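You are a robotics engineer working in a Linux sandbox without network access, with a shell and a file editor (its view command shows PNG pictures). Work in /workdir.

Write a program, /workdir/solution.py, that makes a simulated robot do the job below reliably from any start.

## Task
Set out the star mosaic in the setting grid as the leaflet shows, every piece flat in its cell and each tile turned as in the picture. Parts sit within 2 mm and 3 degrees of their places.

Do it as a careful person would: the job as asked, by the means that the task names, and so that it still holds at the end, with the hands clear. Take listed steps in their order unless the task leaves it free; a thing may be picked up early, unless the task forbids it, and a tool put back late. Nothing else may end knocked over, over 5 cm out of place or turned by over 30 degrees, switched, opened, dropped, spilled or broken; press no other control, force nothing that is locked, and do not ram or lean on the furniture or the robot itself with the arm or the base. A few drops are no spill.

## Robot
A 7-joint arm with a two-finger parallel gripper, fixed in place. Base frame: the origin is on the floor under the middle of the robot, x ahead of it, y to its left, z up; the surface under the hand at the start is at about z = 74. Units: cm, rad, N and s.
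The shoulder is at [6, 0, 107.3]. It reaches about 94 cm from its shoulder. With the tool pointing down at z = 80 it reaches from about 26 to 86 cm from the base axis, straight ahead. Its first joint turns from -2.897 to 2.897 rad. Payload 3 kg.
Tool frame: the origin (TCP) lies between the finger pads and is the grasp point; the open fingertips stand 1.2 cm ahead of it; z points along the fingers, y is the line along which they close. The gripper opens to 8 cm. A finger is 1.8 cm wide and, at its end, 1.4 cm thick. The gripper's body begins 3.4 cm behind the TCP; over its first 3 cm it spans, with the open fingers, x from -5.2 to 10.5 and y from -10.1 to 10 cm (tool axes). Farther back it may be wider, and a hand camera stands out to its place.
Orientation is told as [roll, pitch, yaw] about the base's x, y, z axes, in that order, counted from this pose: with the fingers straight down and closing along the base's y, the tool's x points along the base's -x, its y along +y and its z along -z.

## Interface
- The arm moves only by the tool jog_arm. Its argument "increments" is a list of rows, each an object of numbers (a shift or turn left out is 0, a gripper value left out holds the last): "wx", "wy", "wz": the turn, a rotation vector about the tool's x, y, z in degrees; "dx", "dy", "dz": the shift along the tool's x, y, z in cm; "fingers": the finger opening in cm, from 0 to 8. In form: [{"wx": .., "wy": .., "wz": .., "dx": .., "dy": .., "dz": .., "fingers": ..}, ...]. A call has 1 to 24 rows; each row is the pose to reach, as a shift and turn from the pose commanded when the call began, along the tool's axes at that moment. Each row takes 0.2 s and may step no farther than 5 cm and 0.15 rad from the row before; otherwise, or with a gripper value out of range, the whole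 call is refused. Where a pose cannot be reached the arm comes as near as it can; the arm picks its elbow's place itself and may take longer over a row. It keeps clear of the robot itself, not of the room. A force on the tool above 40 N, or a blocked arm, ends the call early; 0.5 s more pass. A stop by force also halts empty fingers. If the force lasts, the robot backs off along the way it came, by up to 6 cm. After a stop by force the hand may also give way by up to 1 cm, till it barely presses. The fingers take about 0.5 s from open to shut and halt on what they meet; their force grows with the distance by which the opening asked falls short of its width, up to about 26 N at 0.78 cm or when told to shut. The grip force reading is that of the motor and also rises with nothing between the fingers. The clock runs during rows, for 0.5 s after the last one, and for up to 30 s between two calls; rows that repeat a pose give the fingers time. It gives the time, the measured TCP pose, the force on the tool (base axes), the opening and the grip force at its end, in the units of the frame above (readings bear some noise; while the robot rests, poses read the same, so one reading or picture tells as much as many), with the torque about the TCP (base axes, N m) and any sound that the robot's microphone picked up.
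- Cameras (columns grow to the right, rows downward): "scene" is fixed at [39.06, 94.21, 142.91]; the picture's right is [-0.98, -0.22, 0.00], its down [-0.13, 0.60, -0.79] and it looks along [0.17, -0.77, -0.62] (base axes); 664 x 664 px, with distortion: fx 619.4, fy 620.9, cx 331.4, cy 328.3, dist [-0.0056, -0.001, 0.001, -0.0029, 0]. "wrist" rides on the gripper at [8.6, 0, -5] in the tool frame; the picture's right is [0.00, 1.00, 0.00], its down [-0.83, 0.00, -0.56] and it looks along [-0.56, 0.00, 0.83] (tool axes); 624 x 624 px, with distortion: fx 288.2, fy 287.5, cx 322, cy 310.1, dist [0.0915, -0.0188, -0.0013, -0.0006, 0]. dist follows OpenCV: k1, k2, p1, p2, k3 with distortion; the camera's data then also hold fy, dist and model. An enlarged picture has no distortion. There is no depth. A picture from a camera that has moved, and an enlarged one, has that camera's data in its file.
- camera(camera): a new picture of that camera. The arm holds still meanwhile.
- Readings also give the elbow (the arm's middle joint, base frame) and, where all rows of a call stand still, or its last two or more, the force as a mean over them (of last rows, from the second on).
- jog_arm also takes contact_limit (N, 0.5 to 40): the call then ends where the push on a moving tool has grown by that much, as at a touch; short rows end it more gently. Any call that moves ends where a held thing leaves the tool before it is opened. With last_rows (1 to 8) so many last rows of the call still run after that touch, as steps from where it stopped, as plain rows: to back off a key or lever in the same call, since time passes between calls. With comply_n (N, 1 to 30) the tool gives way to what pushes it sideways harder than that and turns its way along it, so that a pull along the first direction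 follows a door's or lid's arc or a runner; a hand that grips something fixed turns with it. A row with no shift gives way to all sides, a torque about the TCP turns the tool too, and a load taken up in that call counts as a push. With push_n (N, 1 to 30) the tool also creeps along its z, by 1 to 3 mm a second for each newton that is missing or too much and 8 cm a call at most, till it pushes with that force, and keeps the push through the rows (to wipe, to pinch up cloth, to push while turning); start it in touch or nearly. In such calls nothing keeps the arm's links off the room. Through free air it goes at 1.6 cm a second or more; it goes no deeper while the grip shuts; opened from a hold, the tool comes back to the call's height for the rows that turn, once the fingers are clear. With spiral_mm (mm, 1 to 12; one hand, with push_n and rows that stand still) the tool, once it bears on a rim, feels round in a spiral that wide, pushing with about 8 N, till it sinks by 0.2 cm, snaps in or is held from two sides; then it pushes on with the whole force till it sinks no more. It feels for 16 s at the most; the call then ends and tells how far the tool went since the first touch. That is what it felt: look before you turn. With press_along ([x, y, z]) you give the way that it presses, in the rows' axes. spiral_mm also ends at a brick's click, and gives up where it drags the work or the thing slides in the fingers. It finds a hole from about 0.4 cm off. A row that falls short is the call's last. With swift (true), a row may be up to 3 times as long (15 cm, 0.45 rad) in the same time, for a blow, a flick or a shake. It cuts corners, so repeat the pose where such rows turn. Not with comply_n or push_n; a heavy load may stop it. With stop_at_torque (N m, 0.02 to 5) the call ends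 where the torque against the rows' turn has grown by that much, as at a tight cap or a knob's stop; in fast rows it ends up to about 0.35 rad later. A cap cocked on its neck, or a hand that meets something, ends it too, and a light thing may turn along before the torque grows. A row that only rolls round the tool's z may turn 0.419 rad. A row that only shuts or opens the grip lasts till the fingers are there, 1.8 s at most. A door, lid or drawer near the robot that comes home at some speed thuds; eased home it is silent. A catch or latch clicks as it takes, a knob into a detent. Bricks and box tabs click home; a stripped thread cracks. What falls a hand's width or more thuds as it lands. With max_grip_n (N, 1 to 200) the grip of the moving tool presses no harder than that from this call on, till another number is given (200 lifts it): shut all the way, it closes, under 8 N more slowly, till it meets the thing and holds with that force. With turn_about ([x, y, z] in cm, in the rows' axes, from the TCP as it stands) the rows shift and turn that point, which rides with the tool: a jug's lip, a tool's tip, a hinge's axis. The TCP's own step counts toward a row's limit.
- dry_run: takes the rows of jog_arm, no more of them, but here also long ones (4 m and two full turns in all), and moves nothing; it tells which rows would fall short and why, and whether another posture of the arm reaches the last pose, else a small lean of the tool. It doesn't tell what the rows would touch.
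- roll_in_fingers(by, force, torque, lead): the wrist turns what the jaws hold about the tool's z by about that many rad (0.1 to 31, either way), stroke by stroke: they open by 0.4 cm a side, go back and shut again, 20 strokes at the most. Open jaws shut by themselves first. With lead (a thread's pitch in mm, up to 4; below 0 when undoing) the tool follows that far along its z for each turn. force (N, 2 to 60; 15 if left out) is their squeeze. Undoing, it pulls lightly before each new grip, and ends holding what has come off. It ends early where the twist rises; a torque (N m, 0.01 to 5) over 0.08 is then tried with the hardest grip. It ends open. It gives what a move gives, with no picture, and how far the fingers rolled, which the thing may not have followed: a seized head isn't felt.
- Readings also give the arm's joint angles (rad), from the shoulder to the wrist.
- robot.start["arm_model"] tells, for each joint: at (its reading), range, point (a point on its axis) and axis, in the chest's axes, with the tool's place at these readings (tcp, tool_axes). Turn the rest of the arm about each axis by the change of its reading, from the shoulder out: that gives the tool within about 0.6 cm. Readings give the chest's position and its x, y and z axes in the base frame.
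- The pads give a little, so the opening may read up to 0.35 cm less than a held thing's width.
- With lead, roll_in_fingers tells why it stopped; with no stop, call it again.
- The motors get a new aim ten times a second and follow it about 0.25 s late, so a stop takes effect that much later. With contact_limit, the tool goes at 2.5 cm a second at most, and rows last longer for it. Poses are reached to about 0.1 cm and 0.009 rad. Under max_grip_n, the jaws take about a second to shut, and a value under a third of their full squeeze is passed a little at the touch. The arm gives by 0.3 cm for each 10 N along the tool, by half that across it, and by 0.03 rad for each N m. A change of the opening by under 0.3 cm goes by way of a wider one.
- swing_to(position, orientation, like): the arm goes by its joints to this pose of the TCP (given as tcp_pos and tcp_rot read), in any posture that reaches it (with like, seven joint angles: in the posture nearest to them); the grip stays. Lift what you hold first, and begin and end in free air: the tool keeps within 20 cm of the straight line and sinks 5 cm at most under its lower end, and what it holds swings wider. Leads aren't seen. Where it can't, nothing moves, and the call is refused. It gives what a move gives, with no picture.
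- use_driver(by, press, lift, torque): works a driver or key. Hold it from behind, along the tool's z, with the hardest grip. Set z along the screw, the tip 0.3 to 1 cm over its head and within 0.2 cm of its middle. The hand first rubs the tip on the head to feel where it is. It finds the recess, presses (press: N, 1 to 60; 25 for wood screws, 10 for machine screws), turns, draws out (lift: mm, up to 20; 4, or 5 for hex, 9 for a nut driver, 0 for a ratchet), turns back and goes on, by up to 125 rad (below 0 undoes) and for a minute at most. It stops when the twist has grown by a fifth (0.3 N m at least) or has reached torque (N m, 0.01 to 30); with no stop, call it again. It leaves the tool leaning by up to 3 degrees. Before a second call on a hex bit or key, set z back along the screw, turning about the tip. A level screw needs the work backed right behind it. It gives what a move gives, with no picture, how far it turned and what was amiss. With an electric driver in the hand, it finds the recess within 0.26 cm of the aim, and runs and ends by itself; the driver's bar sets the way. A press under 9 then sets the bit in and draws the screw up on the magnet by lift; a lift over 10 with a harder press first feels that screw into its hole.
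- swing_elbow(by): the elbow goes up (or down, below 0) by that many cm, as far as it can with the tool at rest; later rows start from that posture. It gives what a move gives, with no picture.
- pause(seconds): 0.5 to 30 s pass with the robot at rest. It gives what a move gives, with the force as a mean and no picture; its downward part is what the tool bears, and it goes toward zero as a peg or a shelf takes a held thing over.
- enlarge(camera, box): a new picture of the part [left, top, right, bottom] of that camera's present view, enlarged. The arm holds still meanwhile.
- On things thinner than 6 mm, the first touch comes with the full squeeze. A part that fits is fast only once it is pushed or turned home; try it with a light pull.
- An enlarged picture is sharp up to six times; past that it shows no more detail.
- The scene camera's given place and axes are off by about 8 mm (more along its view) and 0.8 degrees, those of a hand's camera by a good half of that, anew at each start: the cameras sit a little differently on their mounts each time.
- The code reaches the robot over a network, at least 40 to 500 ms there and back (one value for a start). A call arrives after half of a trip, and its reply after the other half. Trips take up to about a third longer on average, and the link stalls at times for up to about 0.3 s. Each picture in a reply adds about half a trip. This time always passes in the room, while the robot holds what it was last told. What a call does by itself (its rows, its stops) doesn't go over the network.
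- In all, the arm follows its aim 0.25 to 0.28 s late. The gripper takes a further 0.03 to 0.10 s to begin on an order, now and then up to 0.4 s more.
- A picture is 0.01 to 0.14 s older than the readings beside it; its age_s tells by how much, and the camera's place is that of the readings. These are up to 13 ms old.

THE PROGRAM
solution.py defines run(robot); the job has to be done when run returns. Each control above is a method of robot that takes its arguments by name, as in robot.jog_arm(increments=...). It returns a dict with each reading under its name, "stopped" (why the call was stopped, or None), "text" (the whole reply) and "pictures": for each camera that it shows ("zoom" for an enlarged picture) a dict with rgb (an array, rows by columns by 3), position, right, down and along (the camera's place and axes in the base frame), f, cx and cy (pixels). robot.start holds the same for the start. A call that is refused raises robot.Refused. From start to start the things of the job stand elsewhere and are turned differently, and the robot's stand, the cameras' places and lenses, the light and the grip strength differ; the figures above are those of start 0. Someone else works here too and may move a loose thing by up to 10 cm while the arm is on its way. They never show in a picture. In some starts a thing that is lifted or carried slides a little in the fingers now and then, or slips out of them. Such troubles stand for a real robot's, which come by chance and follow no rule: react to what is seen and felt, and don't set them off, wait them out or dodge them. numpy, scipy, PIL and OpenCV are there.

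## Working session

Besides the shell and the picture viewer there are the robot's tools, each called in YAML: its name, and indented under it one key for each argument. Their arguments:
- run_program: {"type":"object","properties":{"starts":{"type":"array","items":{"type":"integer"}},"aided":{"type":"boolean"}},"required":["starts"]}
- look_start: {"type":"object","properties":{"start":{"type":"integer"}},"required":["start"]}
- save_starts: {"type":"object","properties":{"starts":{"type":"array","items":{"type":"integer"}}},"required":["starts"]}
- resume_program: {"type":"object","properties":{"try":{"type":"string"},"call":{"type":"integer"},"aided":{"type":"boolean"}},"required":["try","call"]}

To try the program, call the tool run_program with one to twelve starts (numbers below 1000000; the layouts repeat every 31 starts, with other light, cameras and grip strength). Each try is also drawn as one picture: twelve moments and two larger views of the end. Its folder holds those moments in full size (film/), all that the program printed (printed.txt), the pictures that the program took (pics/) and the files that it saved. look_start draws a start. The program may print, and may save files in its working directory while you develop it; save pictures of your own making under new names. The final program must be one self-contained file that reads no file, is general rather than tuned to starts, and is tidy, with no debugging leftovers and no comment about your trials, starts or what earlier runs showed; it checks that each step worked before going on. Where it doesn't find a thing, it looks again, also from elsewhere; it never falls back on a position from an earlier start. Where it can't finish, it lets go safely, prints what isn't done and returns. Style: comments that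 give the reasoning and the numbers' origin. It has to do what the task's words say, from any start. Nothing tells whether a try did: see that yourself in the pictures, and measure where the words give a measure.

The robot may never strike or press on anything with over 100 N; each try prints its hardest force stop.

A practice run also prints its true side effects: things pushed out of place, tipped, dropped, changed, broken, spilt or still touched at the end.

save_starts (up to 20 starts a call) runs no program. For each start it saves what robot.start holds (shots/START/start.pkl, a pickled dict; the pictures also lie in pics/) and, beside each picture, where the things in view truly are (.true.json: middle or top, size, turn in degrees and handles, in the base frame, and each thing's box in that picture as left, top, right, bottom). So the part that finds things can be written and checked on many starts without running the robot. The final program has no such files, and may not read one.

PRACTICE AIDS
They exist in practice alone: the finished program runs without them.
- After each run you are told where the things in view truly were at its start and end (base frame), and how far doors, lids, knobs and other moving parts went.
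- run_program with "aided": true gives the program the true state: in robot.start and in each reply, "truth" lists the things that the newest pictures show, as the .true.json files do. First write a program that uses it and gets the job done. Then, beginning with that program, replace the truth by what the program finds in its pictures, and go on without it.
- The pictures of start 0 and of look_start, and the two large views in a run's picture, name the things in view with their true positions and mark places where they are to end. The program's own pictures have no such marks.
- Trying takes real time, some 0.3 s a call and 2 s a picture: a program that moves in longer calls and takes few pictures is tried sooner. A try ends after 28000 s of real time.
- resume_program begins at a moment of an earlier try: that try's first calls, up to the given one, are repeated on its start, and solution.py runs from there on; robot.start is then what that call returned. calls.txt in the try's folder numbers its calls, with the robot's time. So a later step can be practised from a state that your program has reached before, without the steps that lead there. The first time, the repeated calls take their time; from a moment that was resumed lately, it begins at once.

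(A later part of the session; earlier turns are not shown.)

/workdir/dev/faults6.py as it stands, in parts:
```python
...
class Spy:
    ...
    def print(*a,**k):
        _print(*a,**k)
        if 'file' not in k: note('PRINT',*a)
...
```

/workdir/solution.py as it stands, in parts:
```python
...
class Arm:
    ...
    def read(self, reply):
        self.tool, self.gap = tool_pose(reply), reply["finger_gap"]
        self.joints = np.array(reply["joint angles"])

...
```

run_program:
  starts: [237,240,241,242,243,244,245,246,247,248,249,257]

```text
start 237: the program ran to its end; ended at 965 s after 540 calls; force stops 0; side effects: none; picture: runs/040_start237/film.png
truly, at the start (base frame, cm): sun mosaic tile middle [49.7, 39.3, 74.5], turned 19.0 degrees; point mosaic tile middle [45.4, -11.5, 74.5], turned 119.0 degrees; point mosaic tile middle [63.8, 30.7, 74.5], turned 85.0 degrees; diamond mosaic tile middle [82.7, 38.0, 74.5], turned -93.0 degrees; border strip middle [71.6, 52.5, 74.5], turned -2.0 degrees; sun mosaic tile middle [65.6, -9.9, 74.5], turned -17.0 degrees; point mosaic tile middle [65.7, 38.8, 74.5], turned 87.0 degrees; point mosaic tile middle [49.1, -1.9, 74.5], turned 166.0 degrees; diamond mosaic tile middle [49.6, 30.9, 74.5], turned -20.0 degrees; border strip middle [73.4, 46.0, 74.5], turned -10.0 degrees; sun mosaic tile middle [81.1, 29.6, 74.5], turned 94.0 degrees; point mosaic tile middle [81.6, -11.4, 74.5], turned -178.0 degrees; point mosaic tile middle [56.2, -12.1, 74.5], turned 81.0 degrees; diamond mosaic tile middle [73.0, -7.8, 74.5], turned -91.0 degrees; border strip middle [58.4, -26.4, 74.5], turned 8.0 degrees; sun mosaic tile middle [89.2, -14.5, 74.5], turned 57.0 degrees
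truly, at the end (base frame, cm): sun mosaic tile middle [70.8, 12.6, 75.3], turned 0.0 degrees; point mosaic tile middle [65.6, 2.2, 75.3], turned -90.0 degrees; point mosaic tile middle [70.8, 17.8, 75.3], turned 90.0 degrees; diamond mosaic tile middle [76.0, 2.2, 75.3], turned -90.0 degrees; border strip middle [68.2, -1.5, 75.3], turned 0.0 degrees; sun mosaic tile middle [65.6, 12.6, 75.3], turned 90.0 degrees; point mosaic tile middle [60.4, 12.6, 75.3], turned -180.0 degrees; point mosaic tile middle [60.4, 7.4, 75.3], turned 90.0 degrees; diamond mosaic tile middle [60.4, 2.2, 75.3], turned -90.0 degrees; border strip middle [56.7, 10.0, 75.3], turned -90.0 degrees; sun mosaic tile middle [70.8, 7.4, 75.3], turned -90.0 degrees; point mosaic tile middle [76.0, 7.4, 75.3], turned 0.0 degrees; point mosaic tile middle [70.8, 2.2, 75.3], turned 180.0 degrees; diamond mosaic tile middle [76.0, 17.8, 75.3], turned -90.0 degrees; border strip middle [79.7, 10.0, 75.3], turned 90.0 degrees; sun mosaic tile middle [65.6, 7.4, 75.3], turned -180.0 degrees
step 5, diamond 1: stopped in row 7: the held thing left the tool; the commanded pose is now the measured one
step 5, diamond 4: stopped in row 11: the held thing left the tool; the commanded pose is now the measured one
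The mosaic is set out.

start 240: the program ran to its end; ended at 965 s after 493 calls; force stops 0; side effects: none; picture: runs/040_start240/film.png
truly, at the start (base frame, cm): sun mosaic tile middle [43.9, 27.5, 74.5], turned -13.0 degrees; point mosaic tile middle [48.4, -9.1, 74.5], turned 108.0 degrees; point mosaic tile middle [66.2, 29.6, 74.5], turned 87.0 degrees; diamond mosaic tile middle [82.8, 40.1, 74.5], turned -102.0 degrees; border strip middle [61.6, 54.7, 74.5], turned 20.0 degrees; sun mosaic tile middle [63.0, -9.9, 74.5], turned 7.0 degrees; point mosaic tile middle [62.0, 37.8, 74.5], turned 64.0 degrees; point mosaic tile middle [56.0, -8.2, 74.5], turned -176.0 degrees; diamond mosaic tile middle [53.3, 32.7, 74.5], turned -8.0 degrees; border strip middle [72.2, 47.3, 74.5], turned 0.0 degrees; sun mosaic tile middle [82.2, 28.5, 74.5], turned 95.0 degrees; point mosaic tile middle [82.0, -9.4, 74.5], turned -167.0 degrees; point mosaic tile middle [63.8, -20.5, 74.5], turned 97.0 degrees; diamond mosaic tile middle [70.3, -9.4, 74.5], turned -103.0 degrees; border strip middle [56.0, -27.1, 74.5], turned 3.0 degrees; sun mosaic tile middle [81.5, -20.3, 74.5], turned 111.0 degrees
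truly, at the end (base frame, cm): sun mosaic tile middle [70.8, 12.6, 75.3], turned 0.0 degrees; point mosaic tile middle [70.8, 17.8, 75.3], turned 90.0 degrees; point mosaic tile middle [65.6, 17.8, 75.3], turned 0.0 degrees; diamond mosaic tile middle [76.0, 2.2, 75.3], turned -90.0 degrees; border strip middle [56.7, 10.0, 75.3], turned -90.0 degrees; sun mosaic tile middle [65.6, 7.4, 75.3], turned -180.0 degrees; point mosaic tile middle [60.4, 7.4, 75.3], turned 90.0 degrees; point mosaic tile middle [70.8, 2.2, 75.3], turned 180.0 degrees; diamond mosaic tile middle [60.4, 17.8, 75.3], turned 0.0 degrees; border strip middle [68.2, -1.5, 75.3], turned 0.0 degrees; sun mosaic tile middle [70.8, 7.4, 75.3], turned -90.0 degrees; point mosaic tile middle [60.4, 12.6, 75.3], turned 180.0 degrees; point mosaic tile middle [65.6, 2.2, 75.3], turned -90.0 degrees; diamond mosaic tile middle [76.0, 17.8, 75.3], turned -90.0 degrees; border strip middle [79.7, 10.0, 75.3], turned 90.0 degrees; sun mosaic tile middle [65.6, 12.6, 75.3], turned 90.0 degrees
The mosaic is set out.

start 241: the program ran to its end; ended at 884 s after 490 calls; force stops 0; side effects: none; picture: runs/040_start241/film.png
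truly, at the start (base frame, cm): sun mosaic tile middle [56.4, 39.0, 74.5], turned -9.0 degrees; point mosaic tile middle [46.0, -10.2, 74.5], turned 118.0 degrees; point mosaic tile middle [64.6, 29.9, 74.5], turned 73.0 degrees; diamond mosaic tile middle [81.5, 38.7, 74.5], turned -84.0 degrees; border strip middle [65.5, 56.3, 74.5], turned -10.0 degrees; sun mosaic tile middle [64.2, -8.4, 74.5], turned 9.0 degrees; point mosaic tile middle [65.8, 40.5, 74.5], turned 93.0 degrees; point mosaic tile middle [57.0, -12.9, 74.5], turned -176.0 degrees; diamond mosaic tile middle [47.8, 27.8, 74.5], turned 28.0 degrees; border strip middle [78.3, 48.5, 74.5], turned 13.0 degrees; sun mosaic tile middle [80.4, 29.8, 74.5], turned 94.0 degrees; point mosaic tile middle [80.9, -11.5, 74.5], turned -169.0 degrees; point mosaic tile middle [66.2, -18.1, 74.5], turned 86.0 degrees; diamond mosaic tile middle [73.0, -10.5, 74.5], turned -93.0 degrees; border strip middle [70.7, -25.2, 74.5], turned -9.0 degrees; sun mosaic tile middle [85.4, -19.8, 74.5], turned 102.0 degrees
truly, at the end (base frame, cm): sun mosaic tile middle [70.8, 12.6, 75.3], turned 1.0 degrees; point mosaic tile middle [60.4, 7.4, 75.3], turned 90.0 degrees; point mosaic tile middle [65.6, 17.8, 75.3], turned 0.0 degrees; diamond mosaic tile middle [76.0, 2.2, 75.3], turned -90.0 degrees; border strip middle [56.7, 10.0, 75.3], turned -90.0 degrees; sun mosaic tile middle [65.6, 12.7, 75.3], turned 90.0 degrees; point mosaic tile middle [70.8, 17.8, 75.3], turned 90.0 degrees; point mosaic tile middle [70.8, 2.3, 75.3], turned -180.0 degrees; diamond mosaic tile middle [60.4, 2.2, 75.3], turned 0.0 degrees; border strip middle [68.2, -1.5, 75.3], turned 0.0 degrees; sun mosaic tile middle [65.6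, 7.4, 75.3], turned -180.0 degrees; point mosaic tile middle [65.6, 2.3, 75.3], turned -90.0 degrees; point mosaic tile middle [76.0, 7.5, 75.3], turned 0.0 degrees; diamond mosaic tile middle [76.0, 17.8, 75.3], turned -90.0 degrees; border strip middle [79.6, 10.0, 75.3], turned 90.0 degrees; sun mosaic tile middle [70.8, 7.4, 75.3], turned -90.0 degrees
The mosaic is set out.

start 242: the program ran to its end; ended at 898 s after 491 calls; force stops 0; side effects: none; picture: runs/040_start242/film.png
truly, at the start (base frame, cm): sun mosaic tile middle [53.4, 39.2, 74.5], turned 9.0 degrees; point mosaic tile middle [44.7, -12.5, 74.5], turned 113.0 degrees; point mosaic tile middle [64.0, 27.9, 74.5], turned 92.0 degrees; diamond mosaic tile middle [82.6, 41.0, 74.5], turned -62.0 degrees; border strip middle [70.8, 53.7, 74.5], turned -8.0 degrees; sun mosaic tile middle [65.6, -7.9, 74.5], turned -9.0 degrees; point mosaic tile middle [60.8, 39.2, 74.5], turned 82.0 degrees; point mosaic tile middle [53.5, -13.7, 74.5], turned 164.0 degrees; diamond mosaic tile middle [44.8, 18.6, 74.5], turned 4.0 degrees; border strip middle [61.4, 47.6, 74.5], turned -7.0 degrees; sun mosaic tile middle [82.9, 29.4, 74.5], turned 82.0 degrees; point mosaic tile middle [84.4, -10.5, 74.5], turned -175.0 degrees; point mosaic tile middle [63.3, -15.6, 74.5], turned 93.0 degrees; diamond mosaic tile middle [73.1, -9.2, 74.5], turned -114.0 degrees; border strip middle [62.3, -25.7, 74.5], turned 9.0 degrees; sun mosaic tile middle [80.7, -19.3, 74.5], turned 70.0 degrees
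truly, at the end (base frame, cm): sun mosaic tile middle [65.6, 7.4, 75.3], turned 180.0 degrees; point mosaic tile middle [60.4, 12.6, 75.3], turned -180.0 degrees; point mosaic tile middle [65.6, 17.8, 75.3], turned 0.0 degrees; diamond mosaic tile middle [76.0, 2.2, 75.3], turned -90.0 degrees; border strip middle [68.2, -1.5, 75.3], turned 0.0 degrees; sun mosaic tile middle [70.8, 12.6, 75.3], turned 0.0 degrees; point mosaic tile middle [60.4, 7.4, 75.3], turned 90.0 degrees; point mosaic tile middle [70.8, 2.2, 75.3], turned 180.0 degrees; diamond mosaic tile middle [60.4, 17.8, 75.3], turned 0.0 degrees; border strip middle [79.7, 10.0, 75.3], turned -90.0 degrees; sun mosaic tile middle [70.8, 7.4, 75.3], turned -90.0 degrees; point mosaic tile middle [65.6, 2.2, 75.3], turned -90.0 degrees; point mosaic tile middle [70.8, 17.8, 75.3], turned 90.0 degrees; diamond mosaic tile middle [76.0, 17.8, 75.3], turned -90.0 degrees; border strip middle [68.2, 21.5, 75.3], turned 0.0 degrees; sun mosaic tile middle [65.6, 12.6, 75.3], turned 90.0 degrees
step 5, diamond 3: stopped in row 5: the held thing left the tool; the commanded pose is now the measured one
The mosaic is set out.

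start 243: the program ran to its end; ended at 882 s after 496 calls; force stops 0; side effects: none; picture: runs/040_start243/film.png
truly, at the start (base frame, cm): sun mosaic tile middle [51.0, 38.4, 74.5], turned 26.0 degrees; point mosaic tile middle [47.9, -16.4, 74.5], turned 61.0 degrees; point mosaic tile middle [63.8, 28.7, 74.5], turned 77.0 degrees; diamond mosaic tile middle [81.0, 39.4, 74.5], turned -79.0 degrees; border strip middle [67.3, 53.1, 74.5], turned -3.0 degrees; sun mosaic tile middle [64.4, -8.2, 74.5], turned 8.0 degrees; point mosaic tile middle [59.5, 41.8, 74.5], turned 108.0 degrees; point mosaic tile middle [44.8, -1.3, 74.5], turned -176.0 degrees; diamond mosaic tile middle [48.0, 27.5, 74.5], turned 29.0 degrees; border strip middle [76.0, 46.7, 74.5], turned -1.0 degrees; sun mosaic tile middle [82.5, 31.1, 74.5], turned 88.0 degrees; point mosaic tile middle [80.3, -9.1, 74.5], turned 174.0 degrees; point mosaic tile middle [59.0, -15.9, 74.5], turned 107.0 degrees; diamond mosaic tile middle [71.1, -10.5, 74.5], turned -89.0 degrees; border strip middle [66.7, -25.9, 74.5], turned -7.0 degrees; sun mosaic tile middle [83.1, -19.3, 74.5], turned 96.0 degrees
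truly, at the end (base frame, cm): sun mosaic tile middle [70.8, 12.6, 75.3], turned 0.0 degrees; point mosaic tile middle [65.6, 2.2, 75.3], turned -90.0 degrees; point mosaic tile middle [65.6, 17.8, 75.3], turned 0.0 degrees; diamond mosaic tile middle [76.0, 2.2, 75.3], turned -90.0 degrees; border strip middle [56.7, 10.1, 75.3], turned -90.0 degrees; sun mosaic tile middle [65.6, 12.6, 75.3], turned 90.0 degrees; point mosaic tile middle [60.4, 12.7, 75.3], turned -180.0 degrees; point mosaic tile middle [60.4, 7.5, 75.3], turned 90.0 degrees; diamond mosaic tile middle [60.4, 2.2, 75.3], turned 0.0 degrees; border strip middle [68.2, -1.5, 75.3], turned 0.0 degrees; sun mosaic tile middle [70.8, 7.4, 75.3], turned -90.0 degrees; point mosaic tile middle [70.8, 17.8, 75.3], turned 90.0 degrees; point mosaic tile middle [70.8, 2.2, 75.3], turned -180.0 degrees; diamond mosaic tile middle [76.0, 17.9, 75.3], turned -90.0 degrees; border strip middle [79.7, 10.0, 75.3], turned 90.0 degrees; sun mosaic tile middle [65.6, 7.4, 75.3], turned 179.0 degrees
The mosaic is set out.

start 244: the program ran to its end; ended at 915 s after 499 calls; force stops 0; side effects: none; picture: runs/040_start244/film.png
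truly, at the start (base frame, cm): sun mosaic tile middle [50.0, 37.1, 74.5], turned 20.0 degrees; point mosaic tile middle [58.2, -17.1, 74.5], turned 88.0 degrees; point mosaic tile middle [65.5, 28.1, 74.5], turned 83.0 degrees; diamond mosaic tile middle [84.8, 38.3, 74.5], turned -79.0 degrees; border strip middle [56.7, 51.5, 74.5], turned 11.0 degrees; sun mosaic tile middle [64.4, -8.8, 74.5], turned 17.0 degrees; point mosaic tile middle [64.0, 37.4, 74.5], turned 104.0 degrees; point mosaic tile middle [48.6, -3.0, 74.5], turned 142.0 degrees; diamond mosaic tile middle [50.0, 26.8, 74.5], turned -7.0 degrees; border strip middle [64.5, 44.3, 74.5], turned 4.0 degrees; sun mosaic tile middle [80.8, 28.2, 74.5], turned 75.0 degrees; point mosaic tile middle [82.9, -9.5, 74.5], turned -177.0 degrees; point mosaic tile middle [65.0, -16.2, 74.5], turned 98.0 degrees; diamond mosaic tile middle [75.7, -8.2, 74.5], turned -96.0 degrees; border strip middle [71.5, -25.6, 74.5], turned -9.0 degrees; sun mosaic tile middle [81.1, -19.0, 74.5], turned 92.0 degrees
truly, at the end (base frame, cm): sun mosaic tile middle [65.6, 7.4, 75.3], turned 180.0 degrees; point mosaic tile middle [60.4, 12.6, 75.3], turned -180.0 degrees; point mosaic tile middle [65.6, 17.8, 75.3], turned 0.0 degrees; diamond mosaic tile middle [76.0, 2.2, 75.3], turned -90.0 degrees; border strip middle [56.6, 10.0, 75.3], turned -90.0 degrees; sun mosaic tile middle [70.8, 12.6, 75.3], turned 0.0 degrees; point mosaic tile middle [70.8, 17.9, 75.3], turned 90.0 degrees; point mosaic tile middle [60.4, 7.4, 75.3], turned 90.0 degrees; diamond mosaic tile middle [60.4, 2.3, 75.3], turned 0.0 degrees; border strip middle [68.2, 21.5, 75.3], turned 0.0 degrees; sun mosaic tile middle [70.8, 7.4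, 75.3], turned -90.0 degrees; point mosaic tile middle [65.6, 2.3, 75.3], turned -90.0 degrees; point mosaic tile middle [70.8, 2.3, 75.3], turned -180.0 degrees; diamond mosaic tile middle [76.0, 17.8, 75.3], turned -90.0 degrees; border strip middle [79.7, 10.1, 75.3], turned 90.0 degrees; sun mosaic tile middle [65.6, 12.6, 75.3], turned 90.0 degrees
step 6, strip 2: stopped in row 10: the held thing left the tool; the commanded pose is now the measured one
The mosaic is set out.

start 245: the program ran to its end; ended at 934 s after 501 calls; force stops 0; side effects: none; picture: runs/040_start245/film.png
truly, at the start (base frame, cm): sun mosaic tile middle [53.1, 36.4, 74.5], turned -3.0 degrees; point mosaic tile middle [44.5, -13.2, 74.5], turned 104.0 degrees; point mosaic tile middle [63.9, 28.8, 74.5], turned 105.0 degrees; diamond mosaic tile middle [82.1, 43.1, 74.5], turned -84.0 degrees; border strip middle [76.2, 53.4, 74.5], turned -18.0 degrees; sun mosaic tile middle [64.3, -9.0, 74.5], turned 10.0 degrees; point mosaic tile middle [60.5, 37.3, 74.5], turned 91.0 degrees; point mosaic tile middle [45.8, -1.5, 74.5], turned 157.0 degrees; diamond mosaic tile middle [46.9, 17.4, 74.5], turned -31.0 degrees; border strip middle [66.6, 44.8, 74.5], turned 7.0 degrees; sun mosaic tile middle [83.5, 33.2, 74.5], turned 76.0 degrees; point mosaic tile middle [81.6, -10.2, 74.5], turned 173.0 degrees; point mosaic tile middle [55.3, -9.9, 74.5], turned 119.0 degrees; diamond mosaic tile middle [72.4, -10.1, 74.5], turned -88.0 degrees; border strip middle [76.4, -26.4, 74.5], turned -1.0 degrees; sun mosaic tile middle [84.8, -17.8, 74.5], turned 74.0 degrees
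truly, at the end (base frame, cm): sun mosaic tile middle [70.8, 12.6, 75.3], turned 0.0 degrees; point mosaic tile middle [65.6, 2.2, 75.3], turned -90.0 degrees; point mosaic tile middle [60.4, 7.4, 75.3], turned 90.0 degrees; diamond mosaic tile middle [76.0, 2.2, 75.3], turned -90.0 degrees; border strip middle [68.2, -1.5, 75.3], turned 0.0 degrees; sun mosaic tile middle [65.6, 12.6, 75.3], turned 90.0 degrees; point mosaic tile middle [70.8, 17.8, 75.3], turned 90.0 degrees; point mosaic tile middle [76.0, 7.4, 75.3], turned 0.0 degrees; diamond mosaic tile middle [60.4, 2.2, 75.3], turned -90.0 degrees; border strip middle [68.2, 21.5, 75.3], turned 0.0 degrees; sun mosaic tile middle [70.8, 7.4, 75.3], turned -90.0 degrees; point mosaic tile middle [60.4, 12.6, 75.3], turned 180.0 degrees; point mosaic tile middle [70.8, 2.2, 75.3], turned -180.0 degrees; diamond mosaic tile middle [76.0, 17.8, 75.3], turned -90.0 degrees; border strip middle [79.7, 10.0, 75.3], turned 90.0 degrees; sun mosaic tile middle [65.6, 7.4, 75.3], turned -180.0 degrees
The mosaic is set out.

start 246: the program ran to its end; ended at 1065 s after 531 calls; force stops 0; side effects: none; picture: runs/040_start246/film.png
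truly, at the start (base frame, cm): sun mosaic tile middle [54.1, 39.0, 74.5], turned 2.0 degrees; point mosaic tile middle [47.5, -7.5, 74.5], turned 97.0 degrees; point mosaic tile middle [65.3, 31.0, 74.5], turned 88.0 degrees; diamond mosaic tile middle [83.1, 38.2, 74.5], turned -104.0 degrees; border strip middle [68.4, 55.9, 74.5], turned -16.0 degrees; sun mosaic tile middle [65.8, -11.2, 74.5], turned -4.0 degrees; point mosaic tile middle [65.2, 39.5, 74.5], turned 98.0 degrees; point mosaic tile middle [58.5, -7.9, 74.5], turned 174.0 degrees; diamond mosaic tile middle [56.8, 31.9, 74.5], turned -14.0 degrees; border strip middle [72.0, 48.2, 74.5], turned -6.0 degrees; sun mosaic tile middle [80.3, 29.5, 74.5], turned 99.0 degrees; point mosaic tile middle [83.3, -10.1, 74.5], turned -155.0 degrees; point mosaic tile middle [60.5, -18.7, 74.5], turned 85.0 degrees; diamond mosaic tile middle [74.7, -11.3, 74.5], turned -73.0 degrees; border strip middle [63.9, -25.1, 74.5], turned -1.0 degrees; sun mosaic tile middle [84.9, -17.9, 74.5], turned 89.0 degrees
truly, at the end (base frame, cm): sun mosaic tile middle [65.6, 12.6, 75.3], turned 90.0 degrees; point mosaic tile middle [70.8, 2.2, 75.3], turned -180.0 degrees; point mosaic tile middle [65.6, 17.8, 75.3], turned 0.0 degrees; diamond mosaic tile middle [76.0, 2.2, 75.3], turned -90.0 degrees; border strip middle [68.2, -1.5, 75.3], turned 0.0 degrees; sun mosaic tile middle [70.8, 12.6, 75.3], turned 0.0 degrees; point mosaic tile middle [70.8, 17.8, 75.3], turned 90.0 degrees; point mosaic tile middle [60.4, 7.4, 75.3], turned 90.0 degrees; diamond mosaic tile middle [60.4, 17.8, 75.3], turned 0.0 degrees; border strip middle [56.7, 10.0, 75.3], turned -90.0 degrees; sun mosaic tile middle [70.8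, 7.4, 75.3], turned -90.0 degrees; point mosaic tile middle [60.4, 12.6, 75.3], turned -179.0 degrees; point mosaic tile middle [76.0, 7.4, 75.3], turned 0.0 degrees; diamond mosaic tile middle [60.4, 2.2, 75.3], turned -90.0 degrees; border strip middle [79.7, 10.0, 75.3], turned 90.0 degrees; sun mosaic tile middle [65.6, 7.4, 75.3], turned -180.0 degrees
step 2, sun 3: stopped in row 13: the held thing left the tool; the commanded pose is now the measured one
step 4, point 2: stopped in row 5: the held thing left the tool; the commanded pose is now the measured one
The mosaic is set out.

start 247: the program ran to its end; ended at 983 s after 505 calls; force stops 0; side effects: none; picture: runs/040_start247/film.png
truly, at the start (base frame, cm): sun mosaic tile middle [48.3, 37.6, 74.5], turned -26.0 degrees; point mosaic tile middle [53.7, -17.7, 74.5], turned 79.0 degrees; point mosaic tile middle [64.2, 31.4, 74.5], turned 85.0 degrees; diamond mosaic tile middle [80.1, 37.6, 74.5], turned -101.0 degrees; border strip middle [54.9, 50.7, 74.5], turned 2.0 degrees; sun mosaic tile middle [64.8, -7.6, 74.5], turned -4.0 degrees; point mosaic tile middle [60.0, 39.5, 74.5], turned 102.0 degrees; point mosaic tile middle [50.4, -7.5, 74.5], turned 175.0 degrees; diamond mosaic tile middle [43.6, 19.8, 74.5], turned -20.0 degrees; border strip middle [77.8, 44.2, 74.5], turned -2.0 degrees; sun mosaic tile middle [80.1, 30.5, 74.5], turned 95.0 degrees; point mosaic tile middle [81.0, -9.6, 74.5], turned 153.0 degrees; point mosaic tile middle [63.6, -17.6, 74.5], turned 92.0 degrees; diamond mosaic tile middle [71.8, -8.8, 74.5], turned -85.0 degrees; border strip middle [57.3, -26.5, 74.5], turned -4.0 degrees; sun mosaic tile middle [88.8, -16.2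, 74.5], turned 109.0 degrees
truly, at the end (base frame, cm): sun mosaic tile middle [70.8, 12.7, 75.3], turned 0.0 degrees; point mosaic tile middle [60.4, 12.6, 75.3], turned 180.0 degrees; point mosaic tile middle [76.0, 12.6, 75.3], turned -90.0 degrees; diamond mosaic tile middle [76.0, 2.2, 75.3], turned -90.0 degrees; border strip middle [68.1, 21.5, 75.3], turned 0.0 degrees; sun mosaic tile middle [65.6, 12.6, 75.3], turned 89.0 degrees; point mosaic tile middle [70.8, 17.8, 75.3], turned 90.0 degrees; point mosaic tile middle [70.8, 2.3, 75.3], turned -180.0 degrees; diamond mosaic tile middle [60.4, 2.2, 75.3], turned -90.0 degrees; border strip middle [68.2, -1.5, 75.3], turned 0.0 degrees; sun mosaic tile middle [65.6, 7.5, 75.3], turned -180.0 degrees; point mosaic tile middle [60.4, 7.5, 75.3], turned 90.0 degrees; point mosaic tile middle [76.0, 7.4, 75.3], turned 0.0 degrees; diamond mosaic tile middle [76.0, 17.8, 75.3], turned -90.0 degrees; border strip middle [79.7, 10.0, 75.3], turned 90.0 degrees; sun mosaic tile middle [70.8, 7.5, 75.3], turned -90.0 degrees
The mosaic is set out.

start 248: the program ran to its end; ended at 945 s after 500 calls; force stops 0; side effects: none; picture: runs/040_start248/film.png
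truly, at the start (base frame, cm): sun mosaic tile middle [55.5, 39.5, 74.5], turned -4.0 degrees; point mosaic tile middle [48.1, -5.6, 74.5], turned 64.0 degrees; point mosaic tile middle [62.8, 30.3, 74.5], turned 89.0 degrees; diamond mosaic tile middle [81.4, 38.0, 74.5], turned -97.0 degrees; border strip middle [73.4, 53.8, 74.5], turned 3.0 degrees; sun mosaic tile middle [64.3, -8.8, 74.5], turned 15.0 degrees; point mosaic tile middle [64.7, 37.8, 74.5], turned 92.0 degrees; point mosaic tile middle [56.4, -7.9, 74.5], turned -175.0 degrees; diamond mosaic tile middle [45.8, 20.0, 74.5], turned 25.0 degrees; border strip middle [71.5, 44.1, 74.5], turned 5.0 degrees; sun mosaic tile middle [80.0, 28.6, 74.5], turned 96.0 degrees; point mosaic tile middle [82.6, -11.1, 74.5], turned 162.0 degrees; point mosaic tile middle [60.9, -17.1, 74.5], turned 73.0 degrees; diamond mosaic tile middle [74.8, -11.2, 74.5], turned -93.0 degrees; border strip middle [67.4, -25.1, 74.5], turned 0.0 degrees; sun mosaic tile middle [85.0, -19.2, 74.5], turned 90.0 degrees
truly, at the end (base frame, cm): sun mosaic tile middle [70.8, 12.6, 75.3], turned 0.0 degrees; point mosaic tile middle [70.8, 2.2, 75.3], turned 180.0 degrees; point mosaic tile middle [65.6, 17.8, 75.3], turned 0.0 degrees; diamond mosaic tile middle [76.0, 2.2, 75.3], turned -90.0 degrees; border strip middle [68.2, -1.5, 75.3], turned 0.0 degrees; sun mosaic tile middle [65.6, 12.6, 75.3], turned 90.0 degrees; point mosaic tile middle [60.4, 12.6, 75.3], turned -180.0 degrees; point mosaic tile middle [60.4, 7.4, 75.3], turned 90.0 degrees; diamond mosaic tile middle [60.4, 2.2, 75.3], turned 0.0 degrees; border strip middle [68.2, 21.5, 75.3], turned 0.0 degrees; sun mosaic tile middle [65.6, 7.4, 75.3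], turned 180.0 degrees; point mosaic tile middle [70.8, 17.8, 75.3], turned 89.0 degrees; point mosaic tile middle [65.6, 2.2, 75.3], turned -90.0 degrees; diamond mosaic tile middle [76.0, 17.8, 75.3], turned 0.0 degrees; border strip middle [56.7, 10.0, 75.3], turned 90.0 degrees; sun mosaic tile middle [70.8, 7.4, 75.3], turned -91.0 degrees
step 2, sun 2: stopped in row 5: the held thing left the tool; the commanded pose is now the measured one
step 4, point 2: stopped in row 5: the held thing left the tool; the commanded pose is now the measured one
The mosaic is set out.

start 249: the program ran to its end; ended at 1132 s after 566 calls; force stops 0; side effects: none; picture: runs/040_start249/film.png
truly, at the start (base frame, cm): sun mosaic tile middle [48.9, 39.6, 74.5], turned 16.0 degrees; point mosaic tile middle [50.4, -18.0, 74.5], turned 105.0 degrees; point mosaic tile middle [63.3, 31.4, 74.5], turned 99.0 degrees; diamond mosaic tile middle [84.8, 38.3, 74.5], turned -103.0 degrees; border strip middle [64.6, 52.1, 74.5], turned -11.0 degrees; sun mosaic tile middle [65.7, -8.6, 74.5], turned 14.0 degrees; point mosaic tile middle [62.2, 39.0, 74.5], turned 105.0 degrees; point mosaic tile middle [44.8, -0.2, 74.5], turned -179.0 degrees; diamond mosaic tile middle [55.7, 28.5, 74.5], turned 5.0 degrees; border strip middle [75.4, 45.4, 74.5], turned 4.0 degrees; sun mosaic tile middle [80.0, 28.3, 74.5], turned 86.0 degrees; point mosaic tile middle [82.5, -10.7, 74.5], turned 177.0 degrees; point mosaic tile middle [66.3, -18.7, 74.5], turned 83.0 degrees; diamond mosaic tile middle [73.1, -7.7, 74.5], turned -94.0 degrees; border strip middle [71.7, -24.5, 74.5], turned 2.0 degrees; sun mosaic tile middle [90.4, -16.6, 74.5], turned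 68.0 degrees
truly, at the end (base frame, cm): sun mosaic tile middle [65.6, 12.6, 75.3], turned 90.0 degrees; point mosaic tile middle [60.4, 12.6, 75.3], turned -180.0 degrees; point mosaic tile middle [60.4, 7.4, 75.3], turned 90.0 degrees; diamond mosaic tile middle [76.0, 2.2, 75.3], turned -90.0 degrees; border strip middle [68.2, -1.5, 75.3], turned 0.0 degrees; sun mosaic tile middle [70.8, 12.6, 75.3], turned 0.0 degrees; point mosaic tile middle [70.8, 17.8, 75.3], turned 90.0 degrees; point mosaic tile middle [76.0, 12.6, 75.3], turned -90.0 degrees; diamond mosaic tile middle [60.4, 17.8, 75.3], turned 0.0 degrees; border strip middle [68.2, 21.5, 75.3], turned 0.0 degrees; sun mosaic tile middle [65.6, 7.4, 75.3], turned 180.0 degrees; point mosaic tile middle [65.6, 2.2, 75.3], turned -90.0 degrees; point mosaic tile middle [70.8, 2.2, 75.3], turned -180.0 degrees; diamond mosaic tile middle [60.4, 2.2, 75.3], turned -90.0 degrees; border strip middle [79.7, 10.0, 75.3], turned 90.0 degrees; sun mosaic tile middle [70.8, 7.4, 75.3], turned -90.0 degrees
step 5, diamond 2: stopped in row 10: the held thing left the tool; the commanded pose is now the measured one
step 6, strip 1: stopped in row 5: the held thing left the tool; the commanded pose is now the measured one
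step 6, strip 2: the fingers did not close on the piece's width
The mosaic is set out.

start 257: the program ran to its end; ended at 998 s after 523 calls; force stops 0; side effects: none; picture: runs/040_start257/film.png
truly, at the start (base frame, cm): sun mosaic tile middle [54.3, -13.5, 74.5], turned -57.0 degrees; point mosaic tile middle [27.2, -39.2, 74.5], turned 70.0 degrees; point mosaic tile middle [67.7, -24.9, 74.5], turned 54.0 degrees; diamond mosaic tile middle [88.2, -27.3, 74.5], turned -121.0 degrees; border strip middle [92.5, -17.6, 74.5], turned -42.0 degrees; sun mosaic tile middle [38.0, -52.5, 74.5], turned -33.0 degrees; point mosaic tile middle [66.2, -11.1, 74.5], turned 27.0 degrees; point mosaic tile middle [30.4, -48.1, 74.5], turned 125.0 degrees; diamond mosaic tile middle [45.6, -21.4, 74.5], turned -50.0 degrees; border strip middle [77.4, -14.0, 74.5], turned -43.0 degrees; sun mosaic tile middle [80.5, -35.6, 74.5], turned 69.0 degrees; point mosaic tile middle [50.6, -65.3, 74.5], turned 113.0 degrees; point mosaic tile middle [33.9, -58.8, 74.5], turned 54.0 degrees; diamond mosaic tile middle [43.6, -58.2, 74.5], turned -121.0 degrees; border strip middle [28.2, -63.3, 74.5], turned -44.0 degrees; sun mosaic tile middle [44.7, -74.8, 74.5], turned 41.0 degrees
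truly, at the end (base frame, cm): sun mosaic tile middle [59.0, -41.1, 75.3], turned -45.0 degrees; point mosaic tile middle [51.7, -48.5, 75.3], turned 135.0 degrees; point mosaic tile middle [62.7, -44.9, 75.3], turned -135.0 degrees; diamond mosaic tile middle [55.3, -52.2, 75.3], turned -134.0 degrees; border strip middle [47.1, -49.3, 75.3], turned -45.0 degrees; sun mosaic tile middle [55.3, -37.5, 75.3], turned 45.0 degrees; point mosaic tile middle [59.0, -33.8, 75.3], turned -45.0 degrees; point mosaic tile middle [47.9, -37.5, 75.3], turned 45.0 degrees; diamond mosaic tile middle [44.2, -41.2, 75.3], turned -45.0 degrees; border strip middle [63.4, -33.1, 75.3], turned -45.0 degrees; sun mosaic tile middle [51.6, -41.2, 75.3], turned 135.0 degrees; point mosaic tile middle [48.0, -44.9, 75.3], turned -135.0 degrees; point mosaic tile middle [59.0, -48.5, 75.3], turned -45.0 degrees; diamond mosaic tile middle [66.3, -41.2, 75.3], turned -135.0 degrees; border strip middle [63.4, -49.3, 75.3], turned 45.0 degrees; sun mosaic tile middle [55.3, -44.9, 75.3], turned -135.0 degrees
step 3, point 2: stopped in row 17: the held thing left the tool; the commanded pose is now the measured one
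step 4, point 1: stopped in row 13: the held thing left the tool; the commanded pose is now the measured one
The mosaic is set out.
```

```bash
cd /workdir && cp solution.py dev/solution_run040.py && rm -rf dev/parts_v13 && cp -r dev/parts dev/parts_v13 && python tmp/endcheck.py 040; cat runs/040_*/printed.txt | sed 's/^step [^:]*: //; s/in row [0-9]*//' | sort | uniq -c; grep -nE "open\(|pickle|truth|imwrite|\.save\(|trial|start [0-9]|runs? [0-9]" solution.py; python -m pyflakes solution.py 2>&1 | head -3
```

```text
tart237 [68.26 10.00 74.80] yaw 0.0 tilt 0.0,0.0 tiles max 1.2 mm 0.4 deg minscore 0.94 | strips 0.3/0.1/0.80 1.1/0.1/0.79 0.9/0.1/0.86 1.9/0.2/0.96
tart240 [68.17 10.04 74.80] yaw 0.0 tilt 0.0,0.0 tiles max 0.9 mm 0.6 deg minscore 0.93 | strips 1.2/0.0/0.79 1.1/0.0/0.92 0.8/0.1/0.83 1.2/0.4/0.89
tart241 [68.21 9.99 74.80] yaw 0.1 tilt 0.0,0.0 tiles max 1.2 mm 0.9 deg minscore 0.97 | strips 0.3/0.1/0.79 0.8/0.3/0.92 0.7/0.1/0.84 1.2/0.0/1.00
tart242 [68.19 10.01 74.80] yaw -0.1 tilt 0.0,0.0 tiles max 1.2 mm 0.4 deg minscore 0.85 | strips 0.6/0.0/0.80 1.4/0.0/0.99 0.5/0.5/0.93 1.3/0.2/0.95
tart243 [68.21 10.10 74.80] yaw 0.1 tilt 0.0,0.0 tiles max 1.0 mm 0.9 deg minscore 0.91 | strips 0.9/0.0/0.80 1.0/0.1/0.71 0.9/0.0/0.92 0.4/0.2/0.81
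tart244 [68.18 10.01 74.80] yaw 0.0 tilt 0.0,0.0 tiles max 1.6 mm 0.8 deg minscore 0.80 | strips 0.6/0.0/0.80 1.1/0.3/0.81 1.0/0.1/0.79 1.1/0.2/0.84
tart245 [68.22 10.06 74.80] yaw 0.0 tilt 0.0,0.0 tiles max 1.0 mm 0.7 deg minscore 0.71 | strips 0.5/0.2/0.72 1.4/0.0/0.99 0.2/0.1/1.00 1.0/0.2/0.88
tart246 [68.25 9.99 74.80] yaw 0.0 tilt 0.0,0.0 tiles max 1.0 mm 0.8 deg minscore 0.83 | strips 0.7/0.2/0.79 1.2/0.3/0.83 0.6/0.1/0.78 0.7/0.1/0.74
tart247 [68.16 10.02 74.80] yaw 0.0 tilt 0.0,0.0 tiles max 0.9 mm 0.7 deg minscore 0.89 | strips 0.3/0.1/0.75 0.7/0.1/0.99 0.5/0.5/0.88 0.8/0.0/0.82
tart248 [68.19 10.07 74.80] yaw 0.0 tilt 0.0,0.0 tiles max 0.9 mm 0.8 deg minscore 0.96 | strips 0.7/0.0/0.81 1.3/0.3/0.98 0.9/0.4/0.80 1.6/0.2/0.98
tart249 [68.10 9.98 74.80] yaw -0.0 tilt 0.0,0.0 tiles max 1.1 mm 0.6 deg minscore 0.93 | strips 0.2/0.2/0.81 1.3/0.1/0.86 0.6/0.0/0.80 0.8/0.2/0.80
tart257 [55.30 -41.17 74.80] yaw -45.0 tilt 0.0,0.0 tiles max 1.0 mm 1.0 deg minscore 0.90 | strips 0.3/0.1/0.80 0.9/0.3/0.84 1.0/0.0/0.83 1.5/0.1/1.00
     12 The mosaic is set out.
     12 stopped : the held thing left the tool; the commanded pose is now the measured one
      1 the fingers did not close on the piece's width
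python3.13: No module named pyflakes
```

View /workdir/tmp/a.png

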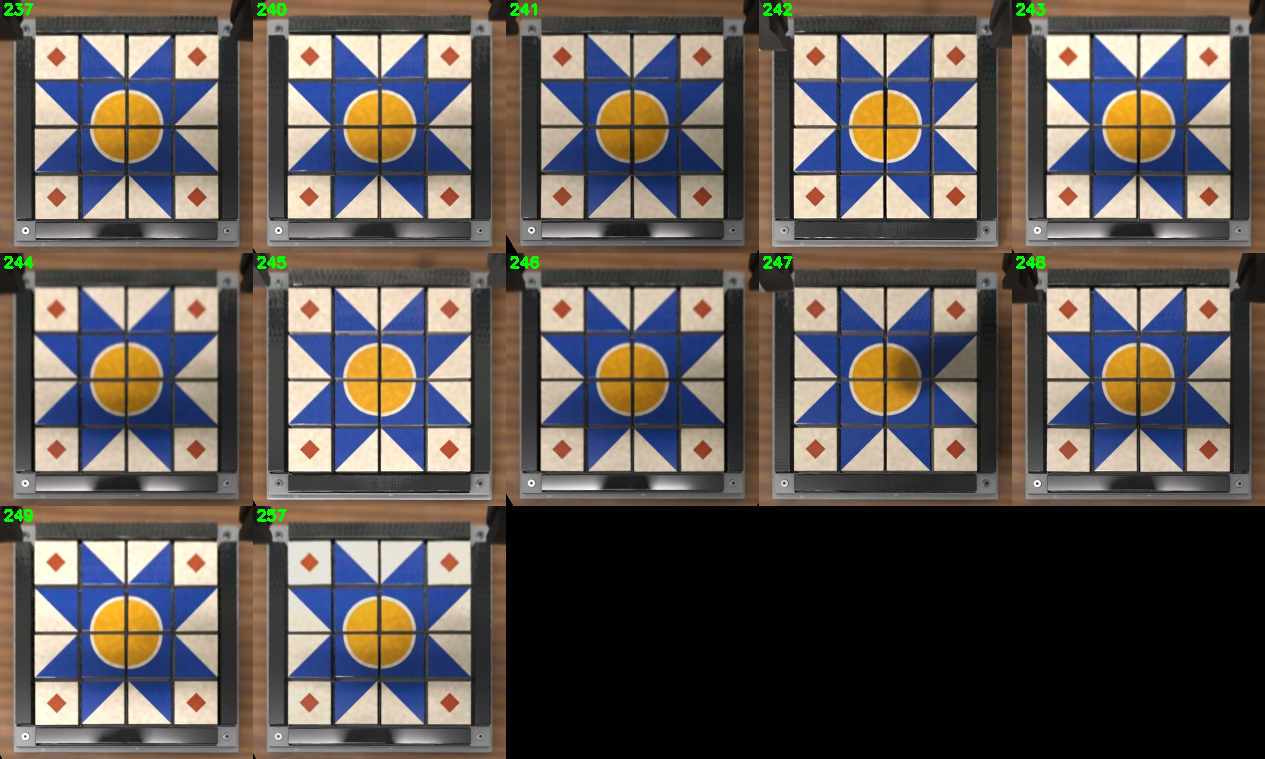

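View /workdir/runs/040_start249/film.png

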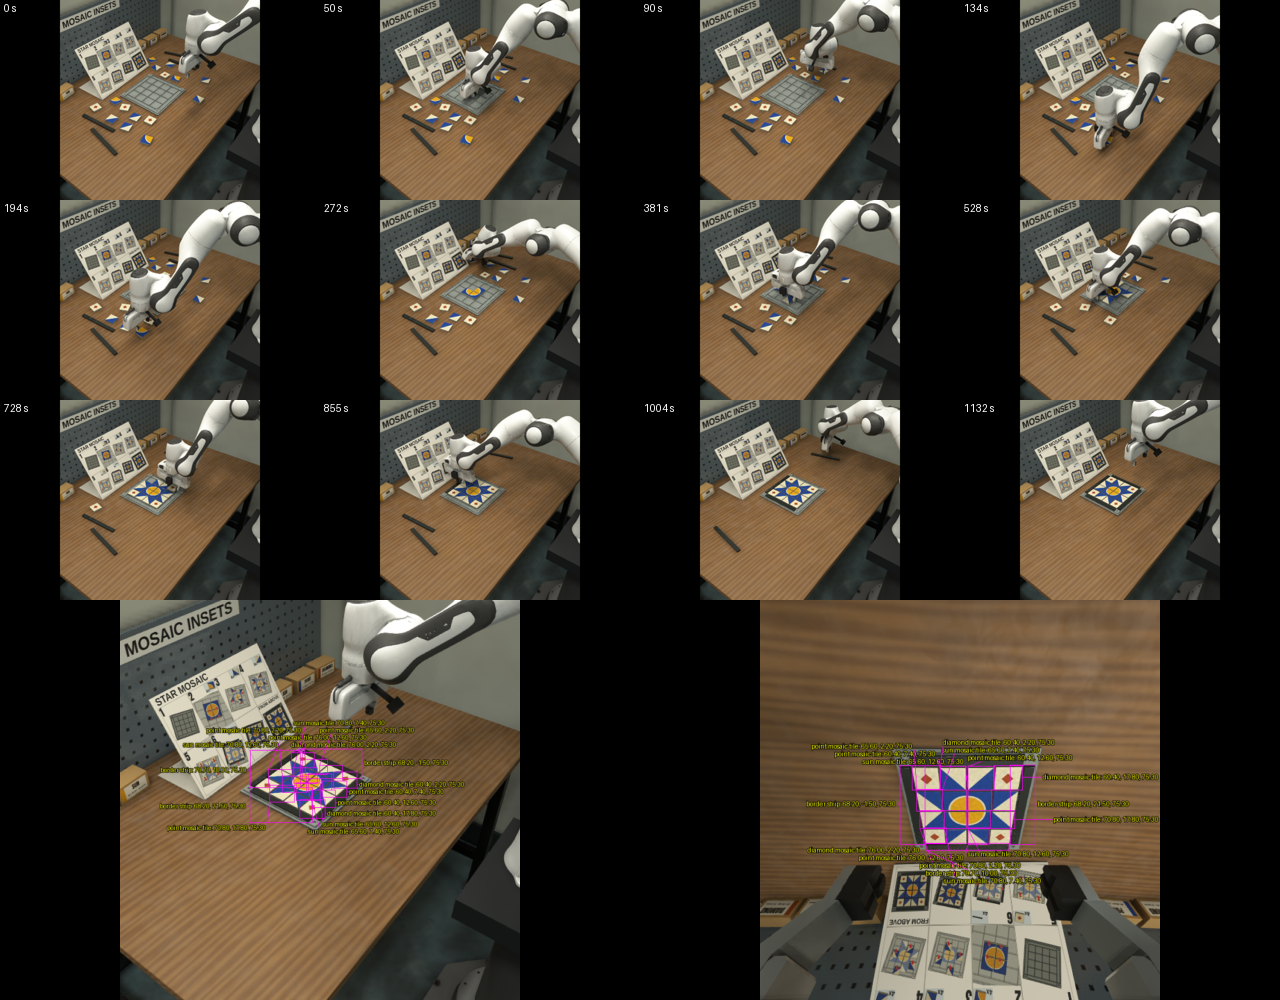

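```bash
cd /workdir && cmp solution.py runs/040_start257/solution.py && echo "final file = tested file"; python - <<'E'
import glob,pickle,os,collections
G=collections.defaultdict(list)
for dn in sorted(glob.glob('/workdir/runs/0*')):
    n=os.path.basename(dn)
    aided='?'
    if os.path.exists(dn+'/log.pkl'):
        raw=open(dn+'/log.pkl','rb').read(); aided='aided' if b'mosaic tile' in raw else 'no-truth'
    p=open(dn+'/printed.txt').read() if os.path.exists(dn+'/printed.txt') else ''
    G[n[:3]].append((n.split('start')[-1],aided,'The mosaic is set out' in p))
for k,v in G.items():
    if v[0][1]!='aided': print(k,v[0][1],len(v),'finished',sum(x[2] for x in v),'unfinished',[x[0] for x in v if not x[2]])
E
```

```text
final file = tested file
002 ? 1 finished 0 unfinished ['1']
003 ? 1 finished 0 unfinished ['4']
007 no-truth 4 finished 0 unfinished ['1', '13', '17', '7']
028 ? 2 finished 2 unfinished []
032 ? 11 finished 11 unfinished []
033 ? 12 finished 12 unfinished []
034 ? 8 finished 8 unfinished []
035 ? 12 finished 11 unfinished ['218']
036 ? 3 finished 0 unfinished ['187', '193', '199']
037 ? 12 finished 12 unfinished []
038 ? 1 finished 0 unfinished ['237']
039 ? 1 finished 0 unfinished ['237']
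040 ? 12 finished 12 unfinished []
```

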